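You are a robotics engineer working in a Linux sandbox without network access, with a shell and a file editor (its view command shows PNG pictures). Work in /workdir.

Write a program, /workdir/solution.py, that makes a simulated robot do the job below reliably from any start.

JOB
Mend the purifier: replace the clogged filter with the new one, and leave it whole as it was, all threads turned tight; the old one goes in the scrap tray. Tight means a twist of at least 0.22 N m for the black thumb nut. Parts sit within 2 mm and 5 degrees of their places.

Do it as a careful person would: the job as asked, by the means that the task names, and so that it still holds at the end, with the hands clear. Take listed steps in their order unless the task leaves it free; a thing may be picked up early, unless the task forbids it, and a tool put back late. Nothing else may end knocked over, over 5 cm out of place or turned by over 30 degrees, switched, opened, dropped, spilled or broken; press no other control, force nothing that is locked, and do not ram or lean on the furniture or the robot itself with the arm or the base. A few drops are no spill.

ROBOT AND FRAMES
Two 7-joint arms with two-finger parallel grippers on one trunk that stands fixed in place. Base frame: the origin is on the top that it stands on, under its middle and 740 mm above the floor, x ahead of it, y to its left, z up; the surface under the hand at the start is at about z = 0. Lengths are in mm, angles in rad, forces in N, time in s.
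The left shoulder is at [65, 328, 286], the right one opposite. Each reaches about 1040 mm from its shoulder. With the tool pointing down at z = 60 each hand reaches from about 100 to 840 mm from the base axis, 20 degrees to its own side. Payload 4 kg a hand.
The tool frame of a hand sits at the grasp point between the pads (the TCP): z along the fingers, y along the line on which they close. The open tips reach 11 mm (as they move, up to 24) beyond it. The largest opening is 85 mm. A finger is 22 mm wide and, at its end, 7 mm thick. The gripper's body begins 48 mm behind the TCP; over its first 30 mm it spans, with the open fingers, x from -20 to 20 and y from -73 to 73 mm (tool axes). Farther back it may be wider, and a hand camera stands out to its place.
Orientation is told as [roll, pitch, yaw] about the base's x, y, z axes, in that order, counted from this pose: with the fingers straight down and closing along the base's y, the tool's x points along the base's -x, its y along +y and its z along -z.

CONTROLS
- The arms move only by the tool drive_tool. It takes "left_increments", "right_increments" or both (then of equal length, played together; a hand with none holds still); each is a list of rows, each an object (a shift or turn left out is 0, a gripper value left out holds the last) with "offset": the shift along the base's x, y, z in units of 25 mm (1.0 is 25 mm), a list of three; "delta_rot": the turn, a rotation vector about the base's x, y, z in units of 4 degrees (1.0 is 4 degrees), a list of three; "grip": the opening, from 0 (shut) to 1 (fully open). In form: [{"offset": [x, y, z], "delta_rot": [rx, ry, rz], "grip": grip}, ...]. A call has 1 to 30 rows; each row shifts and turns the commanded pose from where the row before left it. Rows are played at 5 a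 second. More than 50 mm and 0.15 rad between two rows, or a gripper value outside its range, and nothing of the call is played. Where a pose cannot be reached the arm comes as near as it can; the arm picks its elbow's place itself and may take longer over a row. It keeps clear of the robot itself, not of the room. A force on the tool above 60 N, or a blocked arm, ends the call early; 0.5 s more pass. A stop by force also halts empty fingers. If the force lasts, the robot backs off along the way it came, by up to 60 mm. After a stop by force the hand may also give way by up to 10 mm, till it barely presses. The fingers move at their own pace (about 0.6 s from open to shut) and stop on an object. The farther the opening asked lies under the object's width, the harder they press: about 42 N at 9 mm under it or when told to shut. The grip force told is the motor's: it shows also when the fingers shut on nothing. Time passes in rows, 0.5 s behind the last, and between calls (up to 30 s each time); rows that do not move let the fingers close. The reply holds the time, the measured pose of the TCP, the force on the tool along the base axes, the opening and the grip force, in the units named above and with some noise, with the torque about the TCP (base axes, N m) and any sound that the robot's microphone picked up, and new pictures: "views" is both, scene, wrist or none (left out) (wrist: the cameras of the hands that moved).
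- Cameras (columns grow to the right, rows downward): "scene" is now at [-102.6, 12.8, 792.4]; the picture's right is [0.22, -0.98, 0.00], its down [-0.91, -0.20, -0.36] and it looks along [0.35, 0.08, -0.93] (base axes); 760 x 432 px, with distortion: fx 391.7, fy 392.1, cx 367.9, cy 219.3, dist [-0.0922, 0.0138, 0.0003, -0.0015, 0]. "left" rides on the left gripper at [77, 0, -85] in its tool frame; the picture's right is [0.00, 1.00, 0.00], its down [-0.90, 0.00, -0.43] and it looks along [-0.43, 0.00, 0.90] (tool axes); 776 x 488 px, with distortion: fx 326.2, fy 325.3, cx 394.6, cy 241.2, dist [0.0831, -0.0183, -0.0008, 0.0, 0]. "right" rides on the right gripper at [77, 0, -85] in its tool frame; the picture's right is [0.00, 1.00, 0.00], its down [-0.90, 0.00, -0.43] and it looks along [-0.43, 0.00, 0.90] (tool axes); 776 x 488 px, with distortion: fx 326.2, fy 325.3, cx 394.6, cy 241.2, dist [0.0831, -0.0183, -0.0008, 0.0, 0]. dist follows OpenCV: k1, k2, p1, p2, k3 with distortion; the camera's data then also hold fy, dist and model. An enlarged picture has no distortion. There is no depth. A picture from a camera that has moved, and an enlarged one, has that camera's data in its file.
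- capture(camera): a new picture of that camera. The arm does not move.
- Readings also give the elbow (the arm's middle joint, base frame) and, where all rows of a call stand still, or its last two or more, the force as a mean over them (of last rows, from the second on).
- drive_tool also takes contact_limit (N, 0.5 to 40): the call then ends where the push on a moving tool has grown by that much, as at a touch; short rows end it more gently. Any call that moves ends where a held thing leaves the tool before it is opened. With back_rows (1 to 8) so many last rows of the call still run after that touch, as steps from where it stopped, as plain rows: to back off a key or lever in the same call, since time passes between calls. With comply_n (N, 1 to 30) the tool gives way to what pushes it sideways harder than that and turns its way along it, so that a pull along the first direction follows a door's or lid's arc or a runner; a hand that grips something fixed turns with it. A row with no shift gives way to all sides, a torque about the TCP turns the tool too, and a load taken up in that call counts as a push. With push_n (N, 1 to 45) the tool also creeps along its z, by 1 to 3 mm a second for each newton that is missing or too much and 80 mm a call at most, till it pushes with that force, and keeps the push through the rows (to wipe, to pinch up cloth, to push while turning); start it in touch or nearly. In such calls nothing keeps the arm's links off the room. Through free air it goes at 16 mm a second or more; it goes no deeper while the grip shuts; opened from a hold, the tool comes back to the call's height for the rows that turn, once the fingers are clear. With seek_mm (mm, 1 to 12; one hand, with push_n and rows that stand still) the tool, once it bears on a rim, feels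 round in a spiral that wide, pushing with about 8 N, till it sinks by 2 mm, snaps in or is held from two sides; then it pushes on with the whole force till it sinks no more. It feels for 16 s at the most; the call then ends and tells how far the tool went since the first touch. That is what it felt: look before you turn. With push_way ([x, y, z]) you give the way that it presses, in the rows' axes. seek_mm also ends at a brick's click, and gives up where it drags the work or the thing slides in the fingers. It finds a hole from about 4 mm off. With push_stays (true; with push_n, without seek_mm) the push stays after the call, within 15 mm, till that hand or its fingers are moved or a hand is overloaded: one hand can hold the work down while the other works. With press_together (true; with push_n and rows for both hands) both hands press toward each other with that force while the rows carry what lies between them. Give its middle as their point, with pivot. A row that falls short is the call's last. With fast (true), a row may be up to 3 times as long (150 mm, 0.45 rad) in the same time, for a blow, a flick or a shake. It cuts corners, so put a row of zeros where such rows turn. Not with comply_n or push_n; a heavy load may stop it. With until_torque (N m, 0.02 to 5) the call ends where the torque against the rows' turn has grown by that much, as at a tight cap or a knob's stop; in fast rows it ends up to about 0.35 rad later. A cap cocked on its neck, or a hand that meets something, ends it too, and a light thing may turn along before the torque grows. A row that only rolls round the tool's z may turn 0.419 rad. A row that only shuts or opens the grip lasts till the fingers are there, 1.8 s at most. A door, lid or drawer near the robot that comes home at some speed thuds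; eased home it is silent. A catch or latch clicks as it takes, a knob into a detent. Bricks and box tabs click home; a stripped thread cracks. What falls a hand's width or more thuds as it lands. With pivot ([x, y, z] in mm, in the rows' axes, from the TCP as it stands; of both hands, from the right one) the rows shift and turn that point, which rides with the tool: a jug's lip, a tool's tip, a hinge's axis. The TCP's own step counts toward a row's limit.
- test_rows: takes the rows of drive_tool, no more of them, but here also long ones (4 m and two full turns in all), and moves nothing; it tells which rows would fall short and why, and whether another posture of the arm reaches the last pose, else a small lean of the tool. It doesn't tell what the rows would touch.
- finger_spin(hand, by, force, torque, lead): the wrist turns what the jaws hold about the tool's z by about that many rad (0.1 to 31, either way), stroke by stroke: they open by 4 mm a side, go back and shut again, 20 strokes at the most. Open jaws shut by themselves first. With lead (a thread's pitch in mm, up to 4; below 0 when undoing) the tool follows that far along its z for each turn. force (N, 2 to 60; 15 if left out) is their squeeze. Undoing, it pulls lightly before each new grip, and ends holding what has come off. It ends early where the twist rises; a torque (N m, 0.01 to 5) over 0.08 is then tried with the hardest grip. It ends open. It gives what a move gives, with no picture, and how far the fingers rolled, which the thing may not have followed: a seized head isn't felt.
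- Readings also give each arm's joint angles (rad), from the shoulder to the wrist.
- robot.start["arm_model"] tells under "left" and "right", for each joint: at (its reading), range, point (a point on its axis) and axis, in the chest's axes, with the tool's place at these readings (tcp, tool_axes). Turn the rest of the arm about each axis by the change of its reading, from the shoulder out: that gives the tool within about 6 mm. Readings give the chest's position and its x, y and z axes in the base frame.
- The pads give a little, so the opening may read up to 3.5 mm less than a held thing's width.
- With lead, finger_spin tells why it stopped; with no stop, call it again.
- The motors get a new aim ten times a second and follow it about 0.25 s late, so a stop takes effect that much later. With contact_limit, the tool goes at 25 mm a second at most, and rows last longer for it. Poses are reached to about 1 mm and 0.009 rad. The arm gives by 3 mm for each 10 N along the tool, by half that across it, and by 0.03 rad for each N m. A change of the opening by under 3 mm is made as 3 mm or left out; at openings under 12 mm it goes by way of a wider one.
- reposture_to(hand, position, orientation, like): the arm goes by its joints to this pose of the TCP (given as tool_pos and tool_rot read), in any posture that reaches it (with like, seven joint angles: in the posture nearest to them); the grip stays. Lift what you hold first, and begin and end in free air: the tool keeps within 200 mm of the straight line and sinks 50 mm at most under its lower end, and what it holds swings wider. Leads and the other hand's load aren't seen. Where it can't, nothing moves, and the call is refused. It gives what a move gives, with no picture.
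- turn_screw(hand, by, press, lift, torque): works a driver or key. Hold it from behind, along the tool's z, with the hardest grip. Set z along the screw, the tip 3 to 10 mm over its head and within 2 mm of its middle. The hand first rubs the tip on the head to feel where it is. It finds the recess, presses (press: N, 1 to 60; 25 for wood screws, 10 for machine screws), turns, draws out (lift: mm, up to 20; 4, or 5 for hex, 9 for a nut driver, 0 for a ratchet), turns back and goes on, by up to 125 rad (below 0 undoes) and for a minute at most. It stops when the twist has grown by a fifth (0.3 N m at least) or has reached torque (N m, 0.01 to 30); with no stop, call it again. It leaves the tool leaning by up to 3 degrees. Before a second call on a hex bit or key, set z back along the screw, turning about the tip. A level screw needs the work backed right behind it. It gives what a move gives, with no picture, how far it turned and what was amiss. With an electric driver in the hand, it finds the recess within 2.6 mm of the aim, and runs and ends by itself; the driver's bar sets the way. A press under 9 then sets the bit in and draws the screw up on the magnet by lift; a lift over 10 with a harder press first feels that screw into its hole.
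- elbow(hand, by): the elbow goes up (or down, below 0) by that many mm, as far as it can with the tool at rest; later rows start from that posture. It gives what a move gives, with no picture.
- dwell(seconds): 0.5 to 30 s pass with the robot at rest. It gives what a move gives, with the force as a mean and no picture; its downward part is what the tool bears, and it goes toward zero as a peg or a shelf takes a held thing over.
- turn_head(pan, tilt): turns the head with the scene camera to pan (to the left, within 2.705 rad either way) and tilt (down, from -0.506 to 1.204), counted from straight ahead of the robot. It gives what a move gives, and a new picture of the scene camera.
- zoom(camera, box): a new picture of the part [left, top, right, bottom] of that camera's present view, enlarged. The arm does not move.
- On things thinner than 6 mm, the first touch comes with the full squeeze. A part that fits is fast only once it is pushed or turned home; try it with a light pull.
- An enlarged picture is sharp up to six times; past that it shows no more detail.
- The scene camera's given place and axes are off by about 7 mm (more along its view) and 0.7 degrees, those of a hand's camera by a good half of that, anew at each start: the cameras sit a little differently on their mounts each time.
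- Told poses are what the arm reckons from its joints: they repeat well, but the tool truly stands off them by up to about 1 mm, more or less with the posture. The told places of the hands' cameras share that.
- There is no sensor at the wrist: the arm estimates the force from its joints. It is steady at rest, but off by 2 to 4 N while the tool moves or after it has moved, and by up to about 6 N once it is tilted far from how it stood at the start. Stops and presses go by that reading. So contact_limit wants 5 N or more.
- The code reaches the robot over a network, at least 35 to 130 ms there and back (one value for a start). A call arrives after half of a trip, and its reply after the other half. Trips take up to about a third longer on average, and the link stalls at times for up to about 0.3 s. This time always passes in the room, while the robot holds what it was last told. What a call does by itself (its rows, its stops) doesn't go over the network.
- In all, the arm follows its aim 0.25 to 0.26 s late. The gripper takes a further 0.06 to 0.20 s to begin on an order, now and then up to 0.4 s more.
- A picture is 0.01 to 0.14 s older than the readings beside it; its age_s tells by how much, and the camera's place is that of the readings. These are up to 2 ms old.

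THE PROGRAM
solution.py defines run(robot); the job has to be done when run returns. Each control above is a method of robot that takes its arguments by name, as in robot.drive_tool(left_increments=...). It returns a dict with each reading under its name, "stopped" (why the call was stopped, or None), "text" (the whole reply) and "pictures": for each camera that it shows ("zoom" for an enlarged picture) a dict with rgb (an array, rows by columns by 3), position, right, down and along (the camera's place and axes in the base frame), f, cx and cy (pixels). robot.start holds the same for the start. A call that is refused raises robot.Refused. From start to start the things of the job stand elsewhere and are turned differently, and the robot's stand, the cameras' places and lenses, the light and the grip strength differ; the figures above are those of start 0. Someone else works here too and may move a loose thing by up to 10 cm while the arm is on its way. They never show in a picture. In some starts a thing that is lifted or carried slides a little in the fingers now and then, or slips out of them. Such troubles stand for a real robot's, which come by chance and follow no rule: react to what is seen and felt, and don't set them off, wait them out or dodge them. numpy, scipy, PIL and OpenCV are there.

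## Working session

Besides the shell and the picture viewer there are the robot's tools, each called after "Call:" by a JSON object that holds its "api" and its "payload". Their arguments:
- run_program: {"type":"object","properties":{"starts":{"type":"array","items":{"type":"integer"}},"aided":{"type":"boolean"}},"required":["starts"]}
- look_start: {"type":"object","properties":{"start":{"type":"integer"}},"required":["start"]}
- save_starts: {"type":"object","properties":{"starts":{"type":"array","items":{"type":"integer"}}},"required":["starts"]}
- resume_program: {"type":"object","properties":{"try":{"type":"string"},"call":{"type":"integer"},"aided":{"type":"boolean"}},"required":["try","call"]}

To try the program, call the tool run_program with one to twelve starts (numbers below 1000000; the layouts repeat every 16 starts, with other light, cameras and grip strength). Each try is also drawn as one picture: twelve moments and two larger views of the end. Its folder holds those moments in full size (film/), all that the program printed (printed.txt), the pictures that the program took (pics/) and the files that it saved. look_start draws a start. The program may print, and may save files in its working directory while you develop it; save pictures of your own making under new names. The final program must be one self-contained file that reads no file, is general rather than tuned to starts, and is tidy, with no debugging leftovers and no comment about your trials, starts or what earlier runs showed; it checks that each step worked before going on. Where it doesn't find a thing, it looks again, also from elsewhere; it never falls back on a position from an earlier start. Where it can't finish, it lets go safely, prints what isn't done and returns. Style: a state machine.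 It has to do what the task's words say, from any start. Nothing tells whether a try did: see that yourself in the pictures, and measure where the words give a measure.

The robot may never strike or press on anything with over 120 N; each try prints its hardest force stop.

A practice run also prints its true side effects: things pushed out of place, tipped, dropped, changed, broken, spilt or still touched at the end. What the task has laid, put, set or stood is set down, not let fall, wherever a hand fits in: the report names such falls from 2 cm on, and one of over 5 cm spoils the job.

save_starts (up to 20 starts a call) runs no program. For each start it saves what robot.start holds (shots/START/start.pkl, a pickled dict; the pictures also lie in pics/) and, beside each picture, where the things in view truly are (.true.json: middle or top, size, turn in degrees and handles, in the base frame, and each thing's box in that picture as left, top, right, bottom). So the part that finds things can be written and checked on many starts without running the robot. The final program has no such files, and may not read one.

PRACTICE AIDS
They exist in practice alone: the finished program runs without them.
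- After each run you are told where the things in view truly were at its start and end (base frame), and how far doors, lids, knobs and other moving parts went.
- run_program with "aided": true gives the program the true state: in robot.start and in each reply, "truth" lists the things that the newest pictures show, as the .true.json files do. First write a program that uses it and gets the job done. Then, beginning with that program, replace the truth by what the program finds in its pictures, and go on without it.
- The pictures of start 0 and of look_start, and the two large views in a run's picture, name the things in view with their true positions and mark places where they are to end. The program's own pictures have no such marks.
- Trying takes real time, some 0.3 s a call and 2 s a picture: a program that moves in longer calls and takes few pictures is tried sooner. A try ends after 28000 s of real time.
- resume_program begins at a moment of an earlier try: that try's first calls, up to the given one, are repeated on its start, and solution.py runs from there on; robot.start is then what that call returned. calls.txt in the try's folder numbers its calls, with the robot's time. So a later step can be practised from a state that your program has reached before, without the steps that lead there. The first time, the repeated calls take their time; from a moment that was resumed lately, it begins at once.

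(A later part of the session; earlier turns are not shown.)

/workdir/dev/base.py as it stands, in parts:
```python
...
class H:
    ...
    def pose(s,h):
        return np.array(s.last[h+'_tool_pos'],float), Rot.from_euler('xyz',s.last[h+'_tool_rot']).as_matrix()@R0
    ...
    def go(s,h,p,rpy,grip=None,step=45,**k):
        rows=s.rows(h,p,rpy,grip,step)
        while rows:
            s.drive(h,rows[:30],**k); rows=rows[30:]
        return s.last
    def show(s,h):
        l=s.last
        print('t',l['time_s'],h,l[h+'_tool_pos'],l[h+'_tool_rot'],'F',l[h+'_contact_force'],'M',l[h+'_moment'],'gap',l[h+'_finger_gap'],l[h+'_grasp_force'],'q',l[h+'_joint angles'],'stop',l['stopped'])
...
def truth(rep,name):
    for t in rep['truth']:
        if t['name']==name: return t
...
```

```bash
cd /workdir; cat dev/base.py > solution.py; cat >> solution.py <<'E'
def run(robot):
    h=H(robot); R='right'; L='left'
    h.last=robot.dwell(seconds=0.5)
    def st(tag):
        l=h.last
        r=robot.capture(camera=R); T=[t['yaw'] for t in r['truth'] if 'nut' in t['name'] or 'hous' in t['name'] or 'guard' in t['name']]
        print(tag,l['right_tool_pos'][2],round(math.degrees(l['right_tool_rot'][2]),1),'F',l['right_contact_force'],'M',l['right_moment'][2],l['right_finger_gap'],'LF',l['left_contact_force'][2],'LM',l['left_moment'][2],T,T[2]-T[0],[x for x in l['text'].split('\n') if not x.startswith(('left','right','chest','head','time_s'))])
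    def d(rows,**k): h.last=robot.drive_tool(right_increments=rows,**k)
    c=np.array([229,62,0.])
    h.go(R,c+[0,0,150],[0,0,-2.4]); h.go(R,c+[0,0,150],[0,0,0]); h.go(R,c+[0,0,150],[0,0,1.9])
    e=(Rot.from_euler('x',-0.95)*Rot.from_euler('z',1.57)).as_euler('xyz')
    h.go(L,[240,300,250],[0,0,1.57],grip=0); h.go(L,[229,200,120],e)
    h.go(L,[222,133,62],e,step=10); h.go(L,[222,133,35],e,step=2,contact_limit=6)
    h.last=robot.drive_tool(left_increments=[{}]*8,push_n=20,push_way=[0,0,-1],push_stays=True); h.show(L)
    h.go(R,c+[0,0,116],[0,0,1.9],step=10); st('open')
    d([{'grip':0}]); d([{}]*3); st('shut')
    for i in range(12):
        d([{'delta_rot':[0,0,0.5]}]*2); st('ccw')
    for i in range(30):
        d([{'delta_rot':[0,0,-0.5]}]*2); st('cw')
    for i in range(20):
        d([{'delta_rot':[0,0,0.5]}]*2); st('ccw')
E
```

```text
(no output)
```

Call:
{"api": "resume_program", "payload": {"try": "006_start0", "call": 79, "aided": true}}

```text
start 0: the program ran to its end; ended at 597 s after 141 calls; force stops 0; side effects: ft nut is still touched; picture: runs/009_start0/film.png
truly, at the start (base frame, mm): blue purifier housing middle [230.0, 61.0, 51.0], turned -73.0 degrees; new filter middle [209.0, 206.0, 20.0], turned 58.0 degrees; steel filter guard middle [230.0, 61.0, 62.0], turned -73.0 degrees; black thumb nut middle [230.0, 61.0, 99.0], turned -73.0 degrees; clogged filter middle [230.0, 61.0, 54.0], turned -73.0 degrees; scrap top [226.0, -160.0, 4.0], turned -54.0 degrees; leaflet middle [462.0, -80.0, 133.0], turned -82.0 degrees; small white push button middle [303.0, 480.0, 18.0], turned -90.0 degrees; scrap tray middle [226.0, -160.0, 18.0], turned -54.0 degrees; yellow push button middle [228.0, 445.0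, 18.0], turned -90.0 degrees; leaflet middle [466.0, 720.0, 133.0], turned -90.0 degrees
truly, at the end (base frame, mm): blue purifier housing middle [216.0, 54.0, 51.0], turned -73.0 degrees; new filter middle [216.0, 54.0, 54.0], turned 57.0 degrees; steel filter guard middle [217.0, 54.0, 62.0], turned -74.0 degrees; black thumb nut middle [216.0, 54.0, 99.0], turned -99.0 degrees; clogged filter middle [227.0, -160.0, 24.0], turned -73.0 degrees; scrap top [226.0, -160.0, 4.0], turned -54.0 degrees; scrap tray middle [226.0, -160.0, 18.0], turned -54.0 degrees; yellow push button middle [228.0, 445.0, 18.0], turned -90.0 degrees; leaflet middle [462.0, -80.0, 133.0], turned -82.0 degrees; small white push button middle [303.0, 480.0, 18.0], turned -90.0 degrees; blue push button middle [228.0, 515.0, 18.0], turned -90.0 degrees; yellow push button middle [68.0, 515.0, 18.0], turned -90.0 degrees
4.0] -28.0 []
cw 115.6 36.0 F [-0.6, -1.9, -2.7] M -0.01 34.6 LF 3.0 LM 0.04 [-130.0, -131.0, -158.0] -28.0 []
cw 115.7 32.4 F [0.2, -1.1, -2.7] M 0.16 34.6 LF 3.1 LM 0.03 [-134.0, -135.0, -161.0] -27.0 []
cw 115.3 27.9 F [1.1, 0.0, -3.9] M 0.1 34.6 LF 3.0 LM 0.03 [-139.0, -139.0, -166.0] -27.0 []
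cw 115.3 23.9 F [1.5, 0.1, -3.1] M -0.18 34.6 LF 3.0 LM 0.03 [-143.0, -143.0, -170.0] -27.0 []
cw 115.5 20.1 F [-1.3, -1.0, -2.6] M -0.05 34.6 LF 3.0 LM 0.03 [-146.0, -147.0, -174.0] -28.0 []
cw 115.4 16.3 F [-1.7, -0.2, -2.1] M 0.07 34.6 LF 3.0 LM 0.02 [-150.0, -151.0, -178.0] -28.0 []
ccw 115.4 19.8 F [2.3, -0.1, -4.1] M -0.04 34.6 LF 3.1 LM 0.02 [-147.0, -147.0, -174.0] -27.0 []
ccw 115.2 23.7 F [2.1, -0.9, -2.7] M -0.13 34.6 LF 3.0 LM 0.02 [-143.0, -144.0, -170.0] -27.0 []
ccw 115.3 27.7 F [2.0, 0.4, -3.0] M -0.03 34.6 LF 3.0 LM 0.03 [-139.0, -140.0, -166.0] -27.0 []
ccw 115.2 31.7 F [1.5, -0.4, -0.5] M -0.17 34.6 LF 3.0 LM 0.03 [-135.0, -136.0, -162.0] -27.0 []
ccw 115.3 35.9 F [2.1, -1.2, -1.4] M -0.06 34.6 LF 3.0 LM 0.02 [-131.0, -132.0, -158.0] -27.0 []
ccw 115.2 39.7 F [1.2, 0.1, -4.3] M 0.09 34.6 LF 3.0 LM 0.03 [-127.0, -128.0, -155.0] -28.0 []
ccw 115.2 43.9 F [0.7, 0.0, -3.1] M -0.06 34.6 LF 3.0 LM 0.02 [-123.0, -124.0, -150.0] -27.0 []
ccw 115.3 47.7 F [2.4, -0.2, -2.9] M 0.02 34.6 LF 3.0 LM 0.03 [-120.0, -120.0, -147.0] -27.0 []
ccw 115.2 51.8 F [0.6, 0.2, -1.7] M -0.08 34.6 LF 3.0 LM 0.03 [-116.0, -116.0, -142.0] -26.0 []
ccw 115.4 55.7 F [1.9, 0.4, -4.5] M 0.03 34.6 LF 3.0 LM 0.03 [-112.0, -112.0, -138.0] -26.0 []
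ccw 115.3 60.0 F [1.8, 0.0, -3.5] M -0.04 34.6 LF 2.9 LM 0.02 [-108.0, -108.0, -134.0] -26.0 []
ccw 115.4 63.9 F [1.4, -1.2, -2.7] M -0.01 34.6 LF 3.0 LM 0.02 [-104.0, -105.0, -131.0] -27.0 []
ccw 115.6 67.8 F [1.3, 0.1, -2.2] M -0.03 34.6 LF 3.0 LM 0.02 [-100.0, -101.0, -127.0] -27.0 []
ccw 115.3 71.8 F [-0.5, 0.5, -3.0] M -0.06 34.6 LF 3.0 LM 0.03 [-96.0, -97.0, -123.0] -27.0 []
ccw 115.2 75.9 F [0.5, -0.7, -2.5] M 0.12 34.6 LF 3.0 LM 0.01 [-92.0, -93.0, -119.0] -27.0 []
ccw 115.2 79.9 F [-0.5, -1.1, -2.8] M 0.05 34.6 LF 2.9 LM 0.02 [-89.0, -89.0, -115.0] -26.0 []
ccw 115.2 84.0 F [1.1, -0.1, -3.0] M -0.13 34.6 LF 2.9 LM 0.01 [-85.0, -85.0, -111.0] -26.0 []
ccw 115.3 87.9 F [1.1, -1.6, -3.8] M 0.07 34.6 LF 3.0 LM 0.02 [-81.0, -81.0, -107.0] -26.0 []
ccw 115.3 91.8 F [0.9, -1.0, -3.5] M 0.06 34.6 LF 2.9 LM 0.02 [-77.0, -78.0, -103.0] -26.0 []
ccw 115.1 95.8 F [-0.1, -0.3, -2.8] M -0.01 34.6 LF 2.9 LM 0.02 [-73.0, -74.0, -99.0] -26.0 []
```

```bash
cd /workdir; cat runs/009_start0/printed.txt | sed -e 's/ q \[[^]]*\]//' | cut -c1-150 | head -56
```

```text
t 500.9 right [229.3, 62.1, 150.7] [0.0, 0.0, -2.405] F [2.5, -0.2, -0.4] M [0.1, 0.36, -0.01] gap 52.1 0.0 stop None
t 505.1 right [229.4, 62.4, 150.4] [0.005, -0.003, 0.005] F [0.5, -1.0, -0.3] M [0.0, 0.12, -0.06] gap 52.1 0.0 stop None
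t 508.5 right [229.5, 61.9, 149.9] [0.002, 0.0, 1.9] F [1.4, -1.0, 0.3] M [0.17, 0.14, -0.09] gap 52.1 0.1 stop None
t 511.5 left [239.9, 300.5, 250.0] [-0.004, -0.005, 1.576] F [0.5, 0.6, 0.9] M [-0.11, 0.12, 0.08] gap 0.0 30.7 stop None
t 512.9 left [233.7, 247.4, 182.4] [0.005, 0.494, 1.567] F [-0.3, 2.4, 4.3] M [0.07, 0.09, 0.05] gap 0.0 30.6 stop None
t 513.6 left [233.8, 247.6, 182.4] [0.004, 0.494, 1.567] F [-0.3, 2.4, 4.4] M [0.08, 0.09, 0.05] gap 0.0 30.4 stop None
t 520.6 left [234.4, 232.8, 163.3] [0.004, 0.558, 1.566] F [0.1, 3.1, 3.4] M [-0.38, 0.14, -0.11] gap 0.0 30.4 stop None
t 521.8 left [235.6, 231.2, 160.8] [0.012, 0.569, 1.569] F [-0.7, 3.4, 3.8] M [-0.29, 0.09, 0.1] gap 0.0 30.5 stop None
t 523.0 left [236.8, 229.2, 159.1] [0.01, 0.576, 1.567] F [-0.9, 2.3, 3.6] M [-0.23, 0.02, 0.0] gap 0.0 30.9 stop None
t 524.1 left [237.9, 227.9, 156.4] [0.017, 0.588, 1.564] F [0.4, 3.5, 3.2] M [-0.32, 0.12, -0.01] gap 0.0 30.2 stop None
t 525.1 left [239.2, 228.1, 152.4] [0.019, 0.588, 1.564] F [0.4, 1.8, 4.0] M [-0.09, 0.18, 0.09] gap 0.0 30.3 stop None
t 526.5 right [228.4, 62.0, 115.8] [-0.005, 0.002, 1.906] F [1.2, -1.5, 1.3] M [0.21, 0.18, 0.11] gap 52.1 0.1 stop None
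open 115.8 109.2 F [1.2, -1.5, 1.3] M 0.11 52.1 LF 3.2 LM 0.03 [-75.0, -75.0, -96.0] -21.0 []
shut 116.2 109.1 F [3.7, 0.3, 0.8] M 0.14 35.6 LF 3.1 LM 0.03 [-75.0, -75.0, -96.0] -21.0 []
ccw 116.1 112.5 F [3.4, 0.1, 0.8] M -0.21 35.6 LF 3.1 LM 0.03 [-74.0, -74.0, -93.0] -19.0 []
ccw 116.1 116.8 F [0.4, -1.5, 0.6] M -0.03 35.6 LF 3.1 LM 0.04 [-73.0, -74.0, -89.0] -16.0 []
ccw 116.1 120.7 F [0.9, -1.1, -1.2] M -0.05 35.6 LF 3.1 LM 0.03 [-73.0, -73.0, -85.0] -12.0 []
ccw 116.1 125.1 F [0.2, -2.4, 1.0] M -0.06 35.6 LF 3.1 LM 0.04 [-72.0, -73.0, -80.0] -8.0 []
ccw 116.1 129.0 F [-0.6, -2.6, 1.5] M -0.04 35.6 LF 3.2 LM 0.03 [-72.0, -72.0, -76.0] -4.0 []
ccw 116.1 132.0 F [2.9, 0.8, 0.2] M 0.02 35.6 LF 3.1 LM 0.04 [-71.0, -72.0, -73.0] -2.0 []
ccw 116.6 132.7 F [5.3, 4.0, 0.6] M 0.06 35.6 LF 3.1 LM 0.03 [-71.0, -71.0, -73.0] -2.0 []
ccw 117.0 133.0 F [6.1, 4.2, 0.5] M 0.06 35.6 LF 3.1 LM 0.04 [-70.0, -71.0, -72.0] -2.0 []
ccw 117.2 133.6 F [7.5, 4.4, 1.0] M 0.02 35.6 LF 3.1 LM 0.04 [-70.0, -71.0, -72.0] -2.0 []
ccw 117.0 134.5 F [6.8, 4.4, 1.1] M 0.04 35.6 LF 3.2 LM 0.03 [-69.0, -70.0, -71.0] -2.0 []
ccw 117.5 135.0 F [6.2, 3.8, 0.7] M -0.1 35.6 LF 3.1 LM 0.03 [-69.0, -69.0, -70.0] -1.0 []
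ccw 117.9 135.8 F [5.6, 5.8, -0.1] M 0.01 35.6 LF 3.1 LM 0.03 [-68.0, -69.0, -69.0] -1.0 []
cw 117.6 132.1 F [3.7, 4.6, 0.6] M 0.1 35.6 LF 3.1 LM 0.03 [-68.0, -69.0, -73.0] -5.0 []
cw 117.5 128.1 F [4.9, 3.0, 1.4] M 0.07 35.6 LF 3.1 LM 0.04 [-69.0, -70.0, -77.0] -8.0 []
cw 117.3 124.0 F [5.2, -0.6, 1.4] M 0.15 35.6 LF 3.1 LM 0.04 [-70.0, -70.0, -81.0] -11.0 []
cw 116.9 120.2 F [5.4, -1.1, 1.2] M 0.01 35.6 LF 3.1 LM 0.04 [-71.0, -71.0, -84.0] -13.0 []
cw 116.4 116.2 F [3.4, -1.6, -0.3] M 0.27 35.6 LF 3.2 LM 0.04 [-72.0, -73.0, -86.0] -14.0 []
cw 116.1 112.3 F [4.3, -0.6, -0.3] M 0.17 35.6 LF 3.1 LM 0.03 [-73.0, -73.0, -87.0] -14.0 []
cw 116.0 108.5 F [3.4, -3.0, -0.1] M 0.23 35.3 LF 3.0 LM 0.03 [-73.0, -74.0, -89.0] -16.0 []
cw 116.0 104.6 F [3.9, -2.7, -0.5] M 0.26 35.3 LF 3.0 LM 0.04 [-73.0, -74.0, -93.0] -20.0 []
cw 115.7 100.6 F [2.7, -3.7, 0.7] M 0.27 35.3 LF 3.1 LM 0.04 [-74.0, -75.0, -96.0] -22.0 []
cw 115.6 96.7 F [2.1, -4.5, -0.3] M 0.52 34.6 LF 3.0 LM 0.03 [-75.0, -76.0, -99.0] -24.0 []
cw 115.5 92.7 F [0.4, -4.9, 0.8] M 0.25 34.6 LF 3.2 LM 0.03 [-77.0, -78.0, -102.0] -25.0 []
cw 115.5 88.2 F [-2.4, -1.8, 0.2] M 0.12 34.6 LF 3.1 LM 0.04 [-80.0, -81.0, -107.0] -27.0 []
cw 115.4 84.4 F [1.3, -2.9, -0.7] M 0.17 34.6 LF 3.0 LM 0.04 [-84.0, -84.0, -110.0] -26.0 []
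cw 115.5 80.2 F [-0.9, -1.2, 0.4] M -0.18 34.6 LF 3.0 LM 0.04 [-88.0, -88.0, -114.0] -26.0 []
cw 115.5 75.9 F [3.1, 0.5, -0.5] M 0.09 34.6 LF 3.0 LM 0.03 [-92.0, -92.0, -119.0] -27.0 []
cw 115.5 72.4 F [-0.2, -2.8, -1.4] M 0.02 34.6 LF 3.0 LM 0.04 [-95.0, -96.0, -122.0] -27.0 []
cw 115.2 68.3 F [1.9, -1.2, -3.3] M 0.01 34.6 LF 3.0 LM 0.04 [-99.0, -100.0, -126.0] -27.0 []
cw 115.2 64.1 F [0.6, -2.5, -3.2] M -0.05 34.6 LF 3.2 LM 0.03 [-103.0, -104.0, -130.0] -27.0 []
cw 115.5 60.3 F [-0.8, -0.8, -2.1] M 0.07 34.6 LF 3.0 LM 0.03 [-107.0, -107.0, -134.0] -27.0 []
cw 115.3 56.0 F [0.4, -1.3, -3.7] M 0.12 34.6 LF 3.0 LM 0.04 [-111.0, -111.0, -138.0] -27.0 []
cw 115.5 52.0 F [-0.5, -2.1, -2.4] M 0.12 34.6 LF 3.1 LM 0.04 [-115.0, -115.0, -142.0] -27.0 []
cw 115.5 48.2 F [-0.7, -1.4, -3.0] M -0.08 34.6 LF 3.0 LM 0.04 [-119.0, -119.0, -146.0] -27.0 []
cw 115.5 44.2 F [-1.0, -0.9, -3.6] M 0.01 34.6 LF 3.0 LM 0.03 [-123.0, -123.0, -150.0] -27.0 []
cw 115.6 40.4 F [-1.0, -0.9, -3.7] M 0.07 34.6 LF 3.0 LM 0.04 [-126.0, -127.0, -154.0] -28.0 []
cw 115.6 36.0 F [-0.6, -1.9, -2.7] M -0.01 34.6 LF 3.0 LM 0.04 [-130.0, -131.0, -158.0] -28.0 []
cw 115.7 32.4 F [0.2, -1.1, -2.7] M 0.16 34.6 LF 3.1 LM 0.03 [-134.0, -135.0, -161.0] -27.0 []
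cw 115.3 27.9 F [1.1, 0.0, -3.9] M 0.1 34.6 LF 3.0 LM 0.03 [-139.0, -139.0, -166.0] -27.0 []
cw 115.3 23.9 F [1.5, 0.1, -3.1] M -0.18 34.6 LF 3.0 LM 0.03 [-143.0, -143.0, -170.0] -27.0 []
cw 115.5 20.1 F [-1.3, -1.0, -2.6] M -0.05 34.6 LF 3.0 LM 0.03 [-146.0, -147.0, -174.0] -28.0 []
cw 115.4 16.3 F [-1.7, -0.2, -2.1] M 0.07 34.6 LF 3.0 LM 0.02 [-150.0, -151.0, -178.0] -28.0 []
```

```bash
cd /workdir; cat dev/base.py > solution.py; cat >> solution.py <<'E'
def run(robot):
    h=H(robot); R='right'; L='left'
    h.last=robot.dwell(seconds=0.5)
    def extra(l): return [x[:70] for x in l['text'].split('\n') if not x.startswith(('left_','right_','right j','chest','head','time_s'))]
    def st(tag):
        l=h.last
        r=robot.capture(camera=R); T=[t['yaw'] for t in r['truth'] if 'nut' in t['name'] or 'hous' in t['name'] or 'guard' in t['name']]
        print(tag,l['right_tool_pos'][2],round(math.degrees(l['right_tool_rot'][2]),1),'F',l['right_contact_force'],'M',l['right_moment'][2],l['right_finger_gap'],T,T[2]-T[0],extra(l))
    def d(rows,**k):
        h.last=robot.drive_tool(right_increments=rows,**k)
        if any('crack' in x or 'sound' in x for x in extra(h.last)): print(extra(h.last))
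    c=np.array([229,62,0.])
    h.go(R,c+[0,0,118],[0,0,-1.5]); 
    for tq in [0.2,0.25,0.3,0.35,0.4,0.45,0.5,0.6,0.7,0.8,0.9]:
        z=h.last['right_tool_pos'][2]
        d([{'grip':0.6}]); d([{'offset':[0,0,(117-z)/25]}]); d([{'grip':0}])
        d([{}]*3,push_n=10); st('push')
        d([{'delta_rot':[0,0,-0.25]}]*16,push_n=10,until_torque=tq); st('cw %.2f'%tq)
E
```

```text
(no output)
```

Call:
{"api": "resume_program", "payload": {"try": "006_start0", "call": 79, "aided": true}}

```text
start 0: the program ran to its end; ended at 577 s after 79 calls; force stops 0; side effects: ft guard is still touched; ft nut is still touched; picture: runs/010_start0/film.png
truly, at the start (base frame, mm): blue purifier housing middle [230.0, 61.0, 51.0], turned -73.0 degrees; new filter middle [209.0, 206.0, 20.0], turned 58.0 degrees; steel filter guard middle [230.0, 61.0, 62.0], turned -73.0 degrees; black thumb nut middle [230.0, 61.0, 99.0], turned -73.0 degrees; clogged filter middle [230.0, 61.0, 54.0], turned -73.0 degrees; scrap top [226.0, -160.0, 4.0], turned -54.0 degrees; leaflet middle [462.0, -80.0, 133.0], turned -82.0 degrees; small white push button middle [303.0, 480.0, 18.0], turned -90.0 degrees; scrap tray middle [226.0, -160.0, 18.0], turned -54.0 degrees; yellow push button middle [228.0, 445.0, 18.0], turned -90.0 degrees; leaflet middle [466.0, 720.0, 133.0], turned -90.0 degrees
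truly, at the end (base frame, mm): blue purifier housing middle [230.0, 64.0, 51.0], turned -75.0 degrees; new filter middle [229.0, 64.0, 54.0], turned 55.0 degrees; steel filter guard middle [230.0, 65.0, 62.0], turned -76.0 degrees; black thumb nut middle [230.0, 64.0, 99.0], turned -122.0 degrees; clogged filter middle [227.0, -160.0, 24.0], turned -73.0 degrees; scrap top [226.0, -160.0, 4.0], turned -54.0 degrees; scrap tray middle [226.0, -160.0, 18.0], turned -54.0 degrees; leaflet middle [462.0, -80.0, 133.0], turned -82.0 degrees; small white push button middle [303.0, 480.0, 18.0], turned -90.0 degrees; yellow push button middle [228.0, 445.0, 18.0], turned -90.0 degrees; leaflet middle [466.0, 720.0, 133.0], turned -90.0 degrees
.84, 0.337, 0.815, 0.164] stop None
push 117.4 -86.0 F [-0.1, -4.1, 10.8] M -0.01 35.3 [-75.0, -75.0, -96.0] -21.0 []
cw 0.20 117.4 -86.2 F [-0.2, -1.4, 1.8] M 0.2 35.3 [-75.0, -75.0, -97.0] -22.0 ['stopped in row 2 (right hand): the torque grew by the amount asked; th']
push 117.4 -85.9 F [-0.5, -3.8, 9.7] M 0.1 35.3 [-75.0, -75.0, -97.0] -22.0 []
cw 0.25 117.3 -90.5 F [0.3, -0.8, 0.4] M 0.15 35.3 [-75.0, -75.0, -102.0] -27.0 ['stopped in row 6 (right hand): the torque grew by the amount asked; th']
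push 117.4 -90.1 F [-0.8, -3.4, 10.7] M 0.06 35.3 [-75.0, -75.0, -102.0] -27.0 []
cw 0.30 117.3 -90.6 F [0.7, -0.1, -0.1] M -0.1 35.3 [-75.0, -75.0, -103.0] -28.0 ['stopped in row 3 (right hand): the torque grew by the amount asked; th']
push 117.4 -90.3 F [0.0, -3.6, 12.3] M 0.16 35.3 [-75.0, -76.0, -103.0] -28.0 []
cw 0.35 117.3 -91.6 F [0.6, -1.0, 1.2] M 0.2 35.3 [-75.0, -76.0, -104.0] -29.0 ['stopped in row 4 (right hand): the torque grew by the amount asked; th']
push 117.3 -91.3 F [0.6, -3.6, 10.1] M 0.01 34.6 [-75.0, -76.0, -104.0] -29.0 []
cw 0.40 117.3 -91.7 F [0.9, -1.7, 2.4] M 0.35 34.6 [-75.0, -76.0, -105.0] -30.0 ['stopped in row 3 (right hand): the torque grew by the amount asked; th']
push 117.3 -91.5 F [0.8, -3.7, 10.4] M 0.13 34.6 [-75.0, -76.0, -105.0] -30.0 []
cw 0.45 117.3 -91.9 F [1.6, -0.5, 0.0] M -0.06 34.6 [-75.0, -76.0, -105.0] -30.0 ['stopped in row 3 (right hand): the torque grew by the amount asked; th']
push 117.3 -91.8 F [0.1, -3.7, 10.4] M 0.22 34.6 [-75.0, -76.0, -105.0] -30.0 []
cw 0.50 117.2 -92.3 F [0.8, -1.0, 0.7] M -0.19 34.6 [-75.0, -76.0, -106.0] -31.0 ['stopped in row 3 (right hand): the torque grew by the amount asked; th']
push 117.2 -91.7 F [-0.7, -4.4, 9.7] M -0.11 34.6 [-75.0, -76.0, -106.0] -31.0 []
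cw 0.60 117.1 -92.5 F [2.0, -1.8, -0.4] M -0.25 34.6 [-75.0, -76.0, -106.0] -31.0 ['stopped in row 3 (right hand): the torque grew by the amount asked; th']
push 117.0 -92.4 F [0.6, -4.5, 9.7] M -0.1 34.6 [-75.0, -76.0, -106.0] -31.0 []
cw 0.70 116.9 -93.6 F [1.8, -1.3, -0.7] M -0.19 34.6 [-75.0, -76.0, -107.0] -32.0 ['stopped in row 3 (right hand): the torque grew by the amount asked; th']
push 117.3 -93.5 F [-0.8, -4.6, 10.7] M 0.26 34.6 [-75.0, -76.0, -107.0] -32.0 []
cw 0.80 115.8 -108.5 F [-0.9, -2.1, 8.3] M 0.45 36.0 [-75.0, -76.0, -112.0] -37.0 []
push 113.1 -109.4 F [-0.4, -4.4, 11.8] M 0.0 35.6 [-75.0, -76.0, -112.0] -37.0 []
cw 0.90 112.7 -124.9 F [-2.2, -2.7, 11.0] M 0.39 35.6 [-75.0, -76.0, -122.0] -47.0 []
```

```bash
cd /workdir; cat >> dev/base.py <<'E'
def backproj(p,u,v,z):
    K=np.array([[p['f'],0,p['cx']],[0,p.get('fy',p['f']),p['cy']],[0,0,1.]])
    x,y=cv2.undistortPoints(np.array([[[u,v]]],float),K,np.array(p.get('dist',np.zeros(5)),float))[0,0]
    d=x*np.array(p['right'])+y*np.array(p['down'])+np.array(p['along']); o=np.array(p['position'])
    return o+d*(z-o[2])/d[2]
E
cat dev/base.py > solution.py; cat >> solution.py <<'E'
def run(robot):
    h=H(robot); s=robot.start
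    p=s['pictures']['scene']; im=p['rgb'].astype(float)
    m=((im[...,0]-im[...,1])/(im[...,0]+im[...,1]+10)>0.35).astype(np.uint8)
    n,l,st,ce=cv2.connectedComponentsWithStats(m); k=1+np.argmax(st[1:,4])
    tray=backproj(p,*ce[k],20)
    T={'hous':(truth(s,'blue purifier housing')['centre'][:2],66),'new':(truth(s,'new filter')['centre'][:2],32),'tray':(list(tray[:2].round()),36)}
    why={}
    for hand,other,sg in (('right','left',1),('left','right',-1)):
        h.go(other,[*h.pose(other)[0][:2],350],[0,0,0]); h.go(other,[380,sg*420,350],[0,0,0])
        h.go(hand,[*h.pose(hand)[0][:2],350],[0,0,0]); h.go(hand,[300,-sg*100,350],[0,0,0])
        for name,(xy,z) in T.items():
            line=''
            for yaw in range(-180,181,30):
                y=math.radians(yaw)
                rows=[{'delta_rot':[0,0,yaw/4]},{'offset':list((np.array([*xy,170])-h.pose(hand)[0])/25)},{'offset':[0,0,(z-170)/25]}]
                t=robot.test_rows(**{hand+'_increments':rows})['text']
                if t.startswith('every'): line+=' ok'
                else:
                    key=''.join(c for c in t if not c.isdigit()); 
                    if key not in why: why[key]=(len(why),t)
                    line+=' %2d'%why[key][0]
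            print('S',hand[0],'%-5s'%name,'%-18s'%str([int(v) for v in xy]),line)
    for v in why.values(): print('W',v)
E
```

```text
(no output)
```

Call:
{"api": "run_program", "payload": {"starts": [15], "aided": true}}

```text
start 15: the program ran to its end; ended at 19 s after 86 calls; force stops 0; side effects: none; picture: runs/011_start15/film.png
truly, at the start (base frame, mm): blue purifier housing middle [72.0, 187.0, 51.0], turned -111.0 degrees; new filter middle [228.0, 146.0, 20.0], turned -20.0 degrees; steel filter guard middle [72.0, 187.0, 62.0], turned -111.0 degrees; black thumb nut middle [72.0, 187.0, 99.0], turned -111.0 degrees; scrap top [137.0, -24.0, 4.0], turned 82.0 degrees; leaflet middle [466.0, 720.0, 133.0], turned -90.0 degrees; leaflet middle [461.0, 107.0, 133.0], turned -110.0 degrees; small white push button middle [303.0, 480.0, 18.0], turned -90.0 degrees; blue push button middle [228.0, 515.0, 18.0], turned -90.0 degrees; wooden controller case middle [178.0, 720.0, 29.0], turned -90.0 degrees; yellow push button middle [228.0, 445.0, 18.0], turned -90.0 degrees; scrap tray middle [137.0, -24.0, 18.0], turned 82.0 degrees; yellow push button middle [68.0, 515.0, 18.0], turned -90.0 degrees; steel joystick unit middle [248.0, 955.0, 36.0], turned -85.0 degrees
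truly, at the end (base frame, mm): blue purifier housing middle [72.0, 187.0, 51.0], turned -111.0 degrees; steel filter guard middle [72.0, 187.0, 62.0], turned -111.0 degrees; black thumb nut middle [72.0, 187.0, 99.0], turned -111.0 degrees; scrap top [137.0, -24.0, 4.0], turned 82.0 degrees; leaflet middle [461.0, 107.0, 133.0], turned -110.0 degrees; scrap tray middle [137.0, -24.0, 18.0], turned 82.0 degrees
, 1.698, -0.688, 1.845, -2.897] stop None
S l hous  [72, 187]            5  5  5  6  6  6  6  7  7  7  7  7  7
S l new   [228, 146]          ok ok ok ok ok ok ok  8  9  9  9  9  9
S l tray  [146, -28]          ok ok ok ok ok ok 10  9  9  9  9  9  9
W (0, 'right hand would fall short: row 2, 3 (row 2: the arm would meet the other arm; short by 6.0 mm and 0.0 rad; another posture of the arm reaches the last pose)')
W (1, 'right hand would fall short: row 2, 3 (row 2: the arm would meet the other arm; short by 30.0 mm and 0.0 rad; no clear posture reaches the last pose from here; it does with the tool turned by [0.192, 0.192, 0.0] rad about the base axes)')
W (2, 'right hand would fall short: row 1, 2 (row 1: joint 6, 7 at its end (1 is at the shoulder); short by 2.0 mm and 0.175 rad; another posture of the arm reaches the last pose)')
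W (3, 'right hand would fall short: row 1, 2, 3 (row 1: joint 6, 7 at its end (1 is at the shoulder); short by 1.0 mm and 0.698 rad; another posture of the arm reaches the last pose)')
W (4, 'right hand would fall short: row 1 (row 1: joint 6, 7 at its end (1 is at the shoulder); short by 2.0 mm and 0.175 rad; another posture of the arm reaches the last pose)')
W (5, 'left hand would fall short: row 2, 3 (row 2: joint 4 at its end (1 is at the shoulder); short by 5.0 mm and 0.0 rad; no clear posture reaches the last pose from here; it does with the tool turned by [0.262, 0.0, 0.0] rad about the base axes)')
W (6, "left hand would fall short: row 2, 3 (row 2: the arm would meet the robot's body; short by 58.0 mm and 0.0 rad; no clear posture reaches the last pose from here; it does with the tool turned by [0.262, 0.0, 0.0] rad about the base axes)")
W (7, 'left hand would fall short: row 1, 2, 3 (row 1: joint 6, 7 at its end (1 is at the shoulder); short by 1.0 mm and 0.14 rad; no clear posture reaches the last pose from here; it does with the tool turned by [0.227, 0.122, 0.0] rad about the base axes)')
W (8, 'left hand would fall short: row 1 (row 1: joint 6, 7 at its end (1 is at the shoulder); short by 1.0 mm and 0.14 rad; another posture of the arm reaches the last pose)')
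W (9, 'left hand would fall short: row 1, 2, 3 (row 1: joint 6, 7 at its end (1 is at the shoulder); short by 2.0 mm and 0.646 rad; another posture of the arm reaches the last pose)')
W (10, "left hand would fall short: row 2, 3 (row 2: the arm would meet the robot's body; short by 201.0 mm and 0.0 rad; another posture of the arm reaches the last pose)")
```

```bash
cd /workdir; grep -E "^(S|W)" runs/011_start15/printed.txt | cut -c1-420
```

```text
S r hous  [72, 187]           ok ok  0  1  0 ok ok ok ok ok  2  3  3
S r new   [228, 146]          ok ok ok ok ok ok ok ok ok ok  2  3  3
S r tray  [146, -28]          ok ok ok ok ok ok ok ok ok ok  4  2  3
S l hous  [72, 187]            5  5  5  6  6  6  6  7  7  7  7  7  7
S l new   [228, 146]          ok ok ok ok ok ok ok  8  9  9  9  9  9
S l tray  [146, -28]          ok ok ok ok ok ok 10  9  9  9  9  9  9
W (0, 'right hand would fall short: row 2, 3 (row 2: the arm would meet the other arm; short by 6.0 mm and 0.0 rad; another posture of the arm reaches the last pose)')
W (1, 'right hand would fall short: row 2, 3 (row 2: the arm would meet the other arm; short by 30.0 mm and 0.0 rad; no clear posture reaches the last pose from here; it does with the tool turned by [0.192, 0.192, 0.0] rad about the base axes)')
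W (2, 'right hand would fall short: row 1, 2 (row 1: joint 6, 7 at its end (1 is at the shoulder); short by 2.0 mm and 0.175 rad; another posture of the arm reaches the last pose)')
W (3, 'right hand would fall short: row 1, 2, 3 (row 1: joint 6, 7 at its end (1 is at the shoulder); short by 1.0 mm and 0.698 rad; another posture of the arm reaches the last pose)')
W (4, 'right hand would fall short: row 1 (row 1: joint 6, 7 at its end (1 is at the shoulder); short by 2.0 mm and 0.175 rad; another posture of the arm reaches the last pose)')
W (5, 'left hand would fall short: row 2, 3 (row 2: joint 4 at its end (1 is at the shoulder); short by 5.0 mm and 0.0 rad; no clear posture reaches the last pose from here; it does with the tool turned by [0.262, 0.0, 0.0] rad about the base axes)')
W (6, "left hand would fall short: row 2, 3 (row 2: the arm would meet the robot's body; short by 58.0 mm and 0.0 rad; no clear posture reaches the last pose from here; it does with the tool turned by [0.262, 0.0, 0.0] rad about the base axes)")
W (7, 'left hand would fall short: row 1, 2, 3 (row 1: joint 6, 7 at its end (1 is at the shoulder); short by 1.0 mm and 0.14 rad; no clear posture reaches the last pose from here; it does with the tool turned by [0.227, 0.122, 0.0] rad about the base axes)')
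W (8, 'left hand would fall short: row 1 (row 1: joint 6, 7 at its end (1 is at the shoulder); short by 1.0 mm and 0.14 rad; another posture of the arm reaches the last pose)')
W (9, 'left hand would fall short: row 1, 2, 3 (row 1: joint 6, 7 at its end (1 is at the shoulder); short by 2.0 mm and 0.646 rad; another posture of the arm reaches the last pose)')
W (10, "left hand would fall short: row 2, 3 (row 2: the arm would meet the robot's body; short by 201.0 mm and 0.0 rad; another posture of the arm reaches the last pose)")
```

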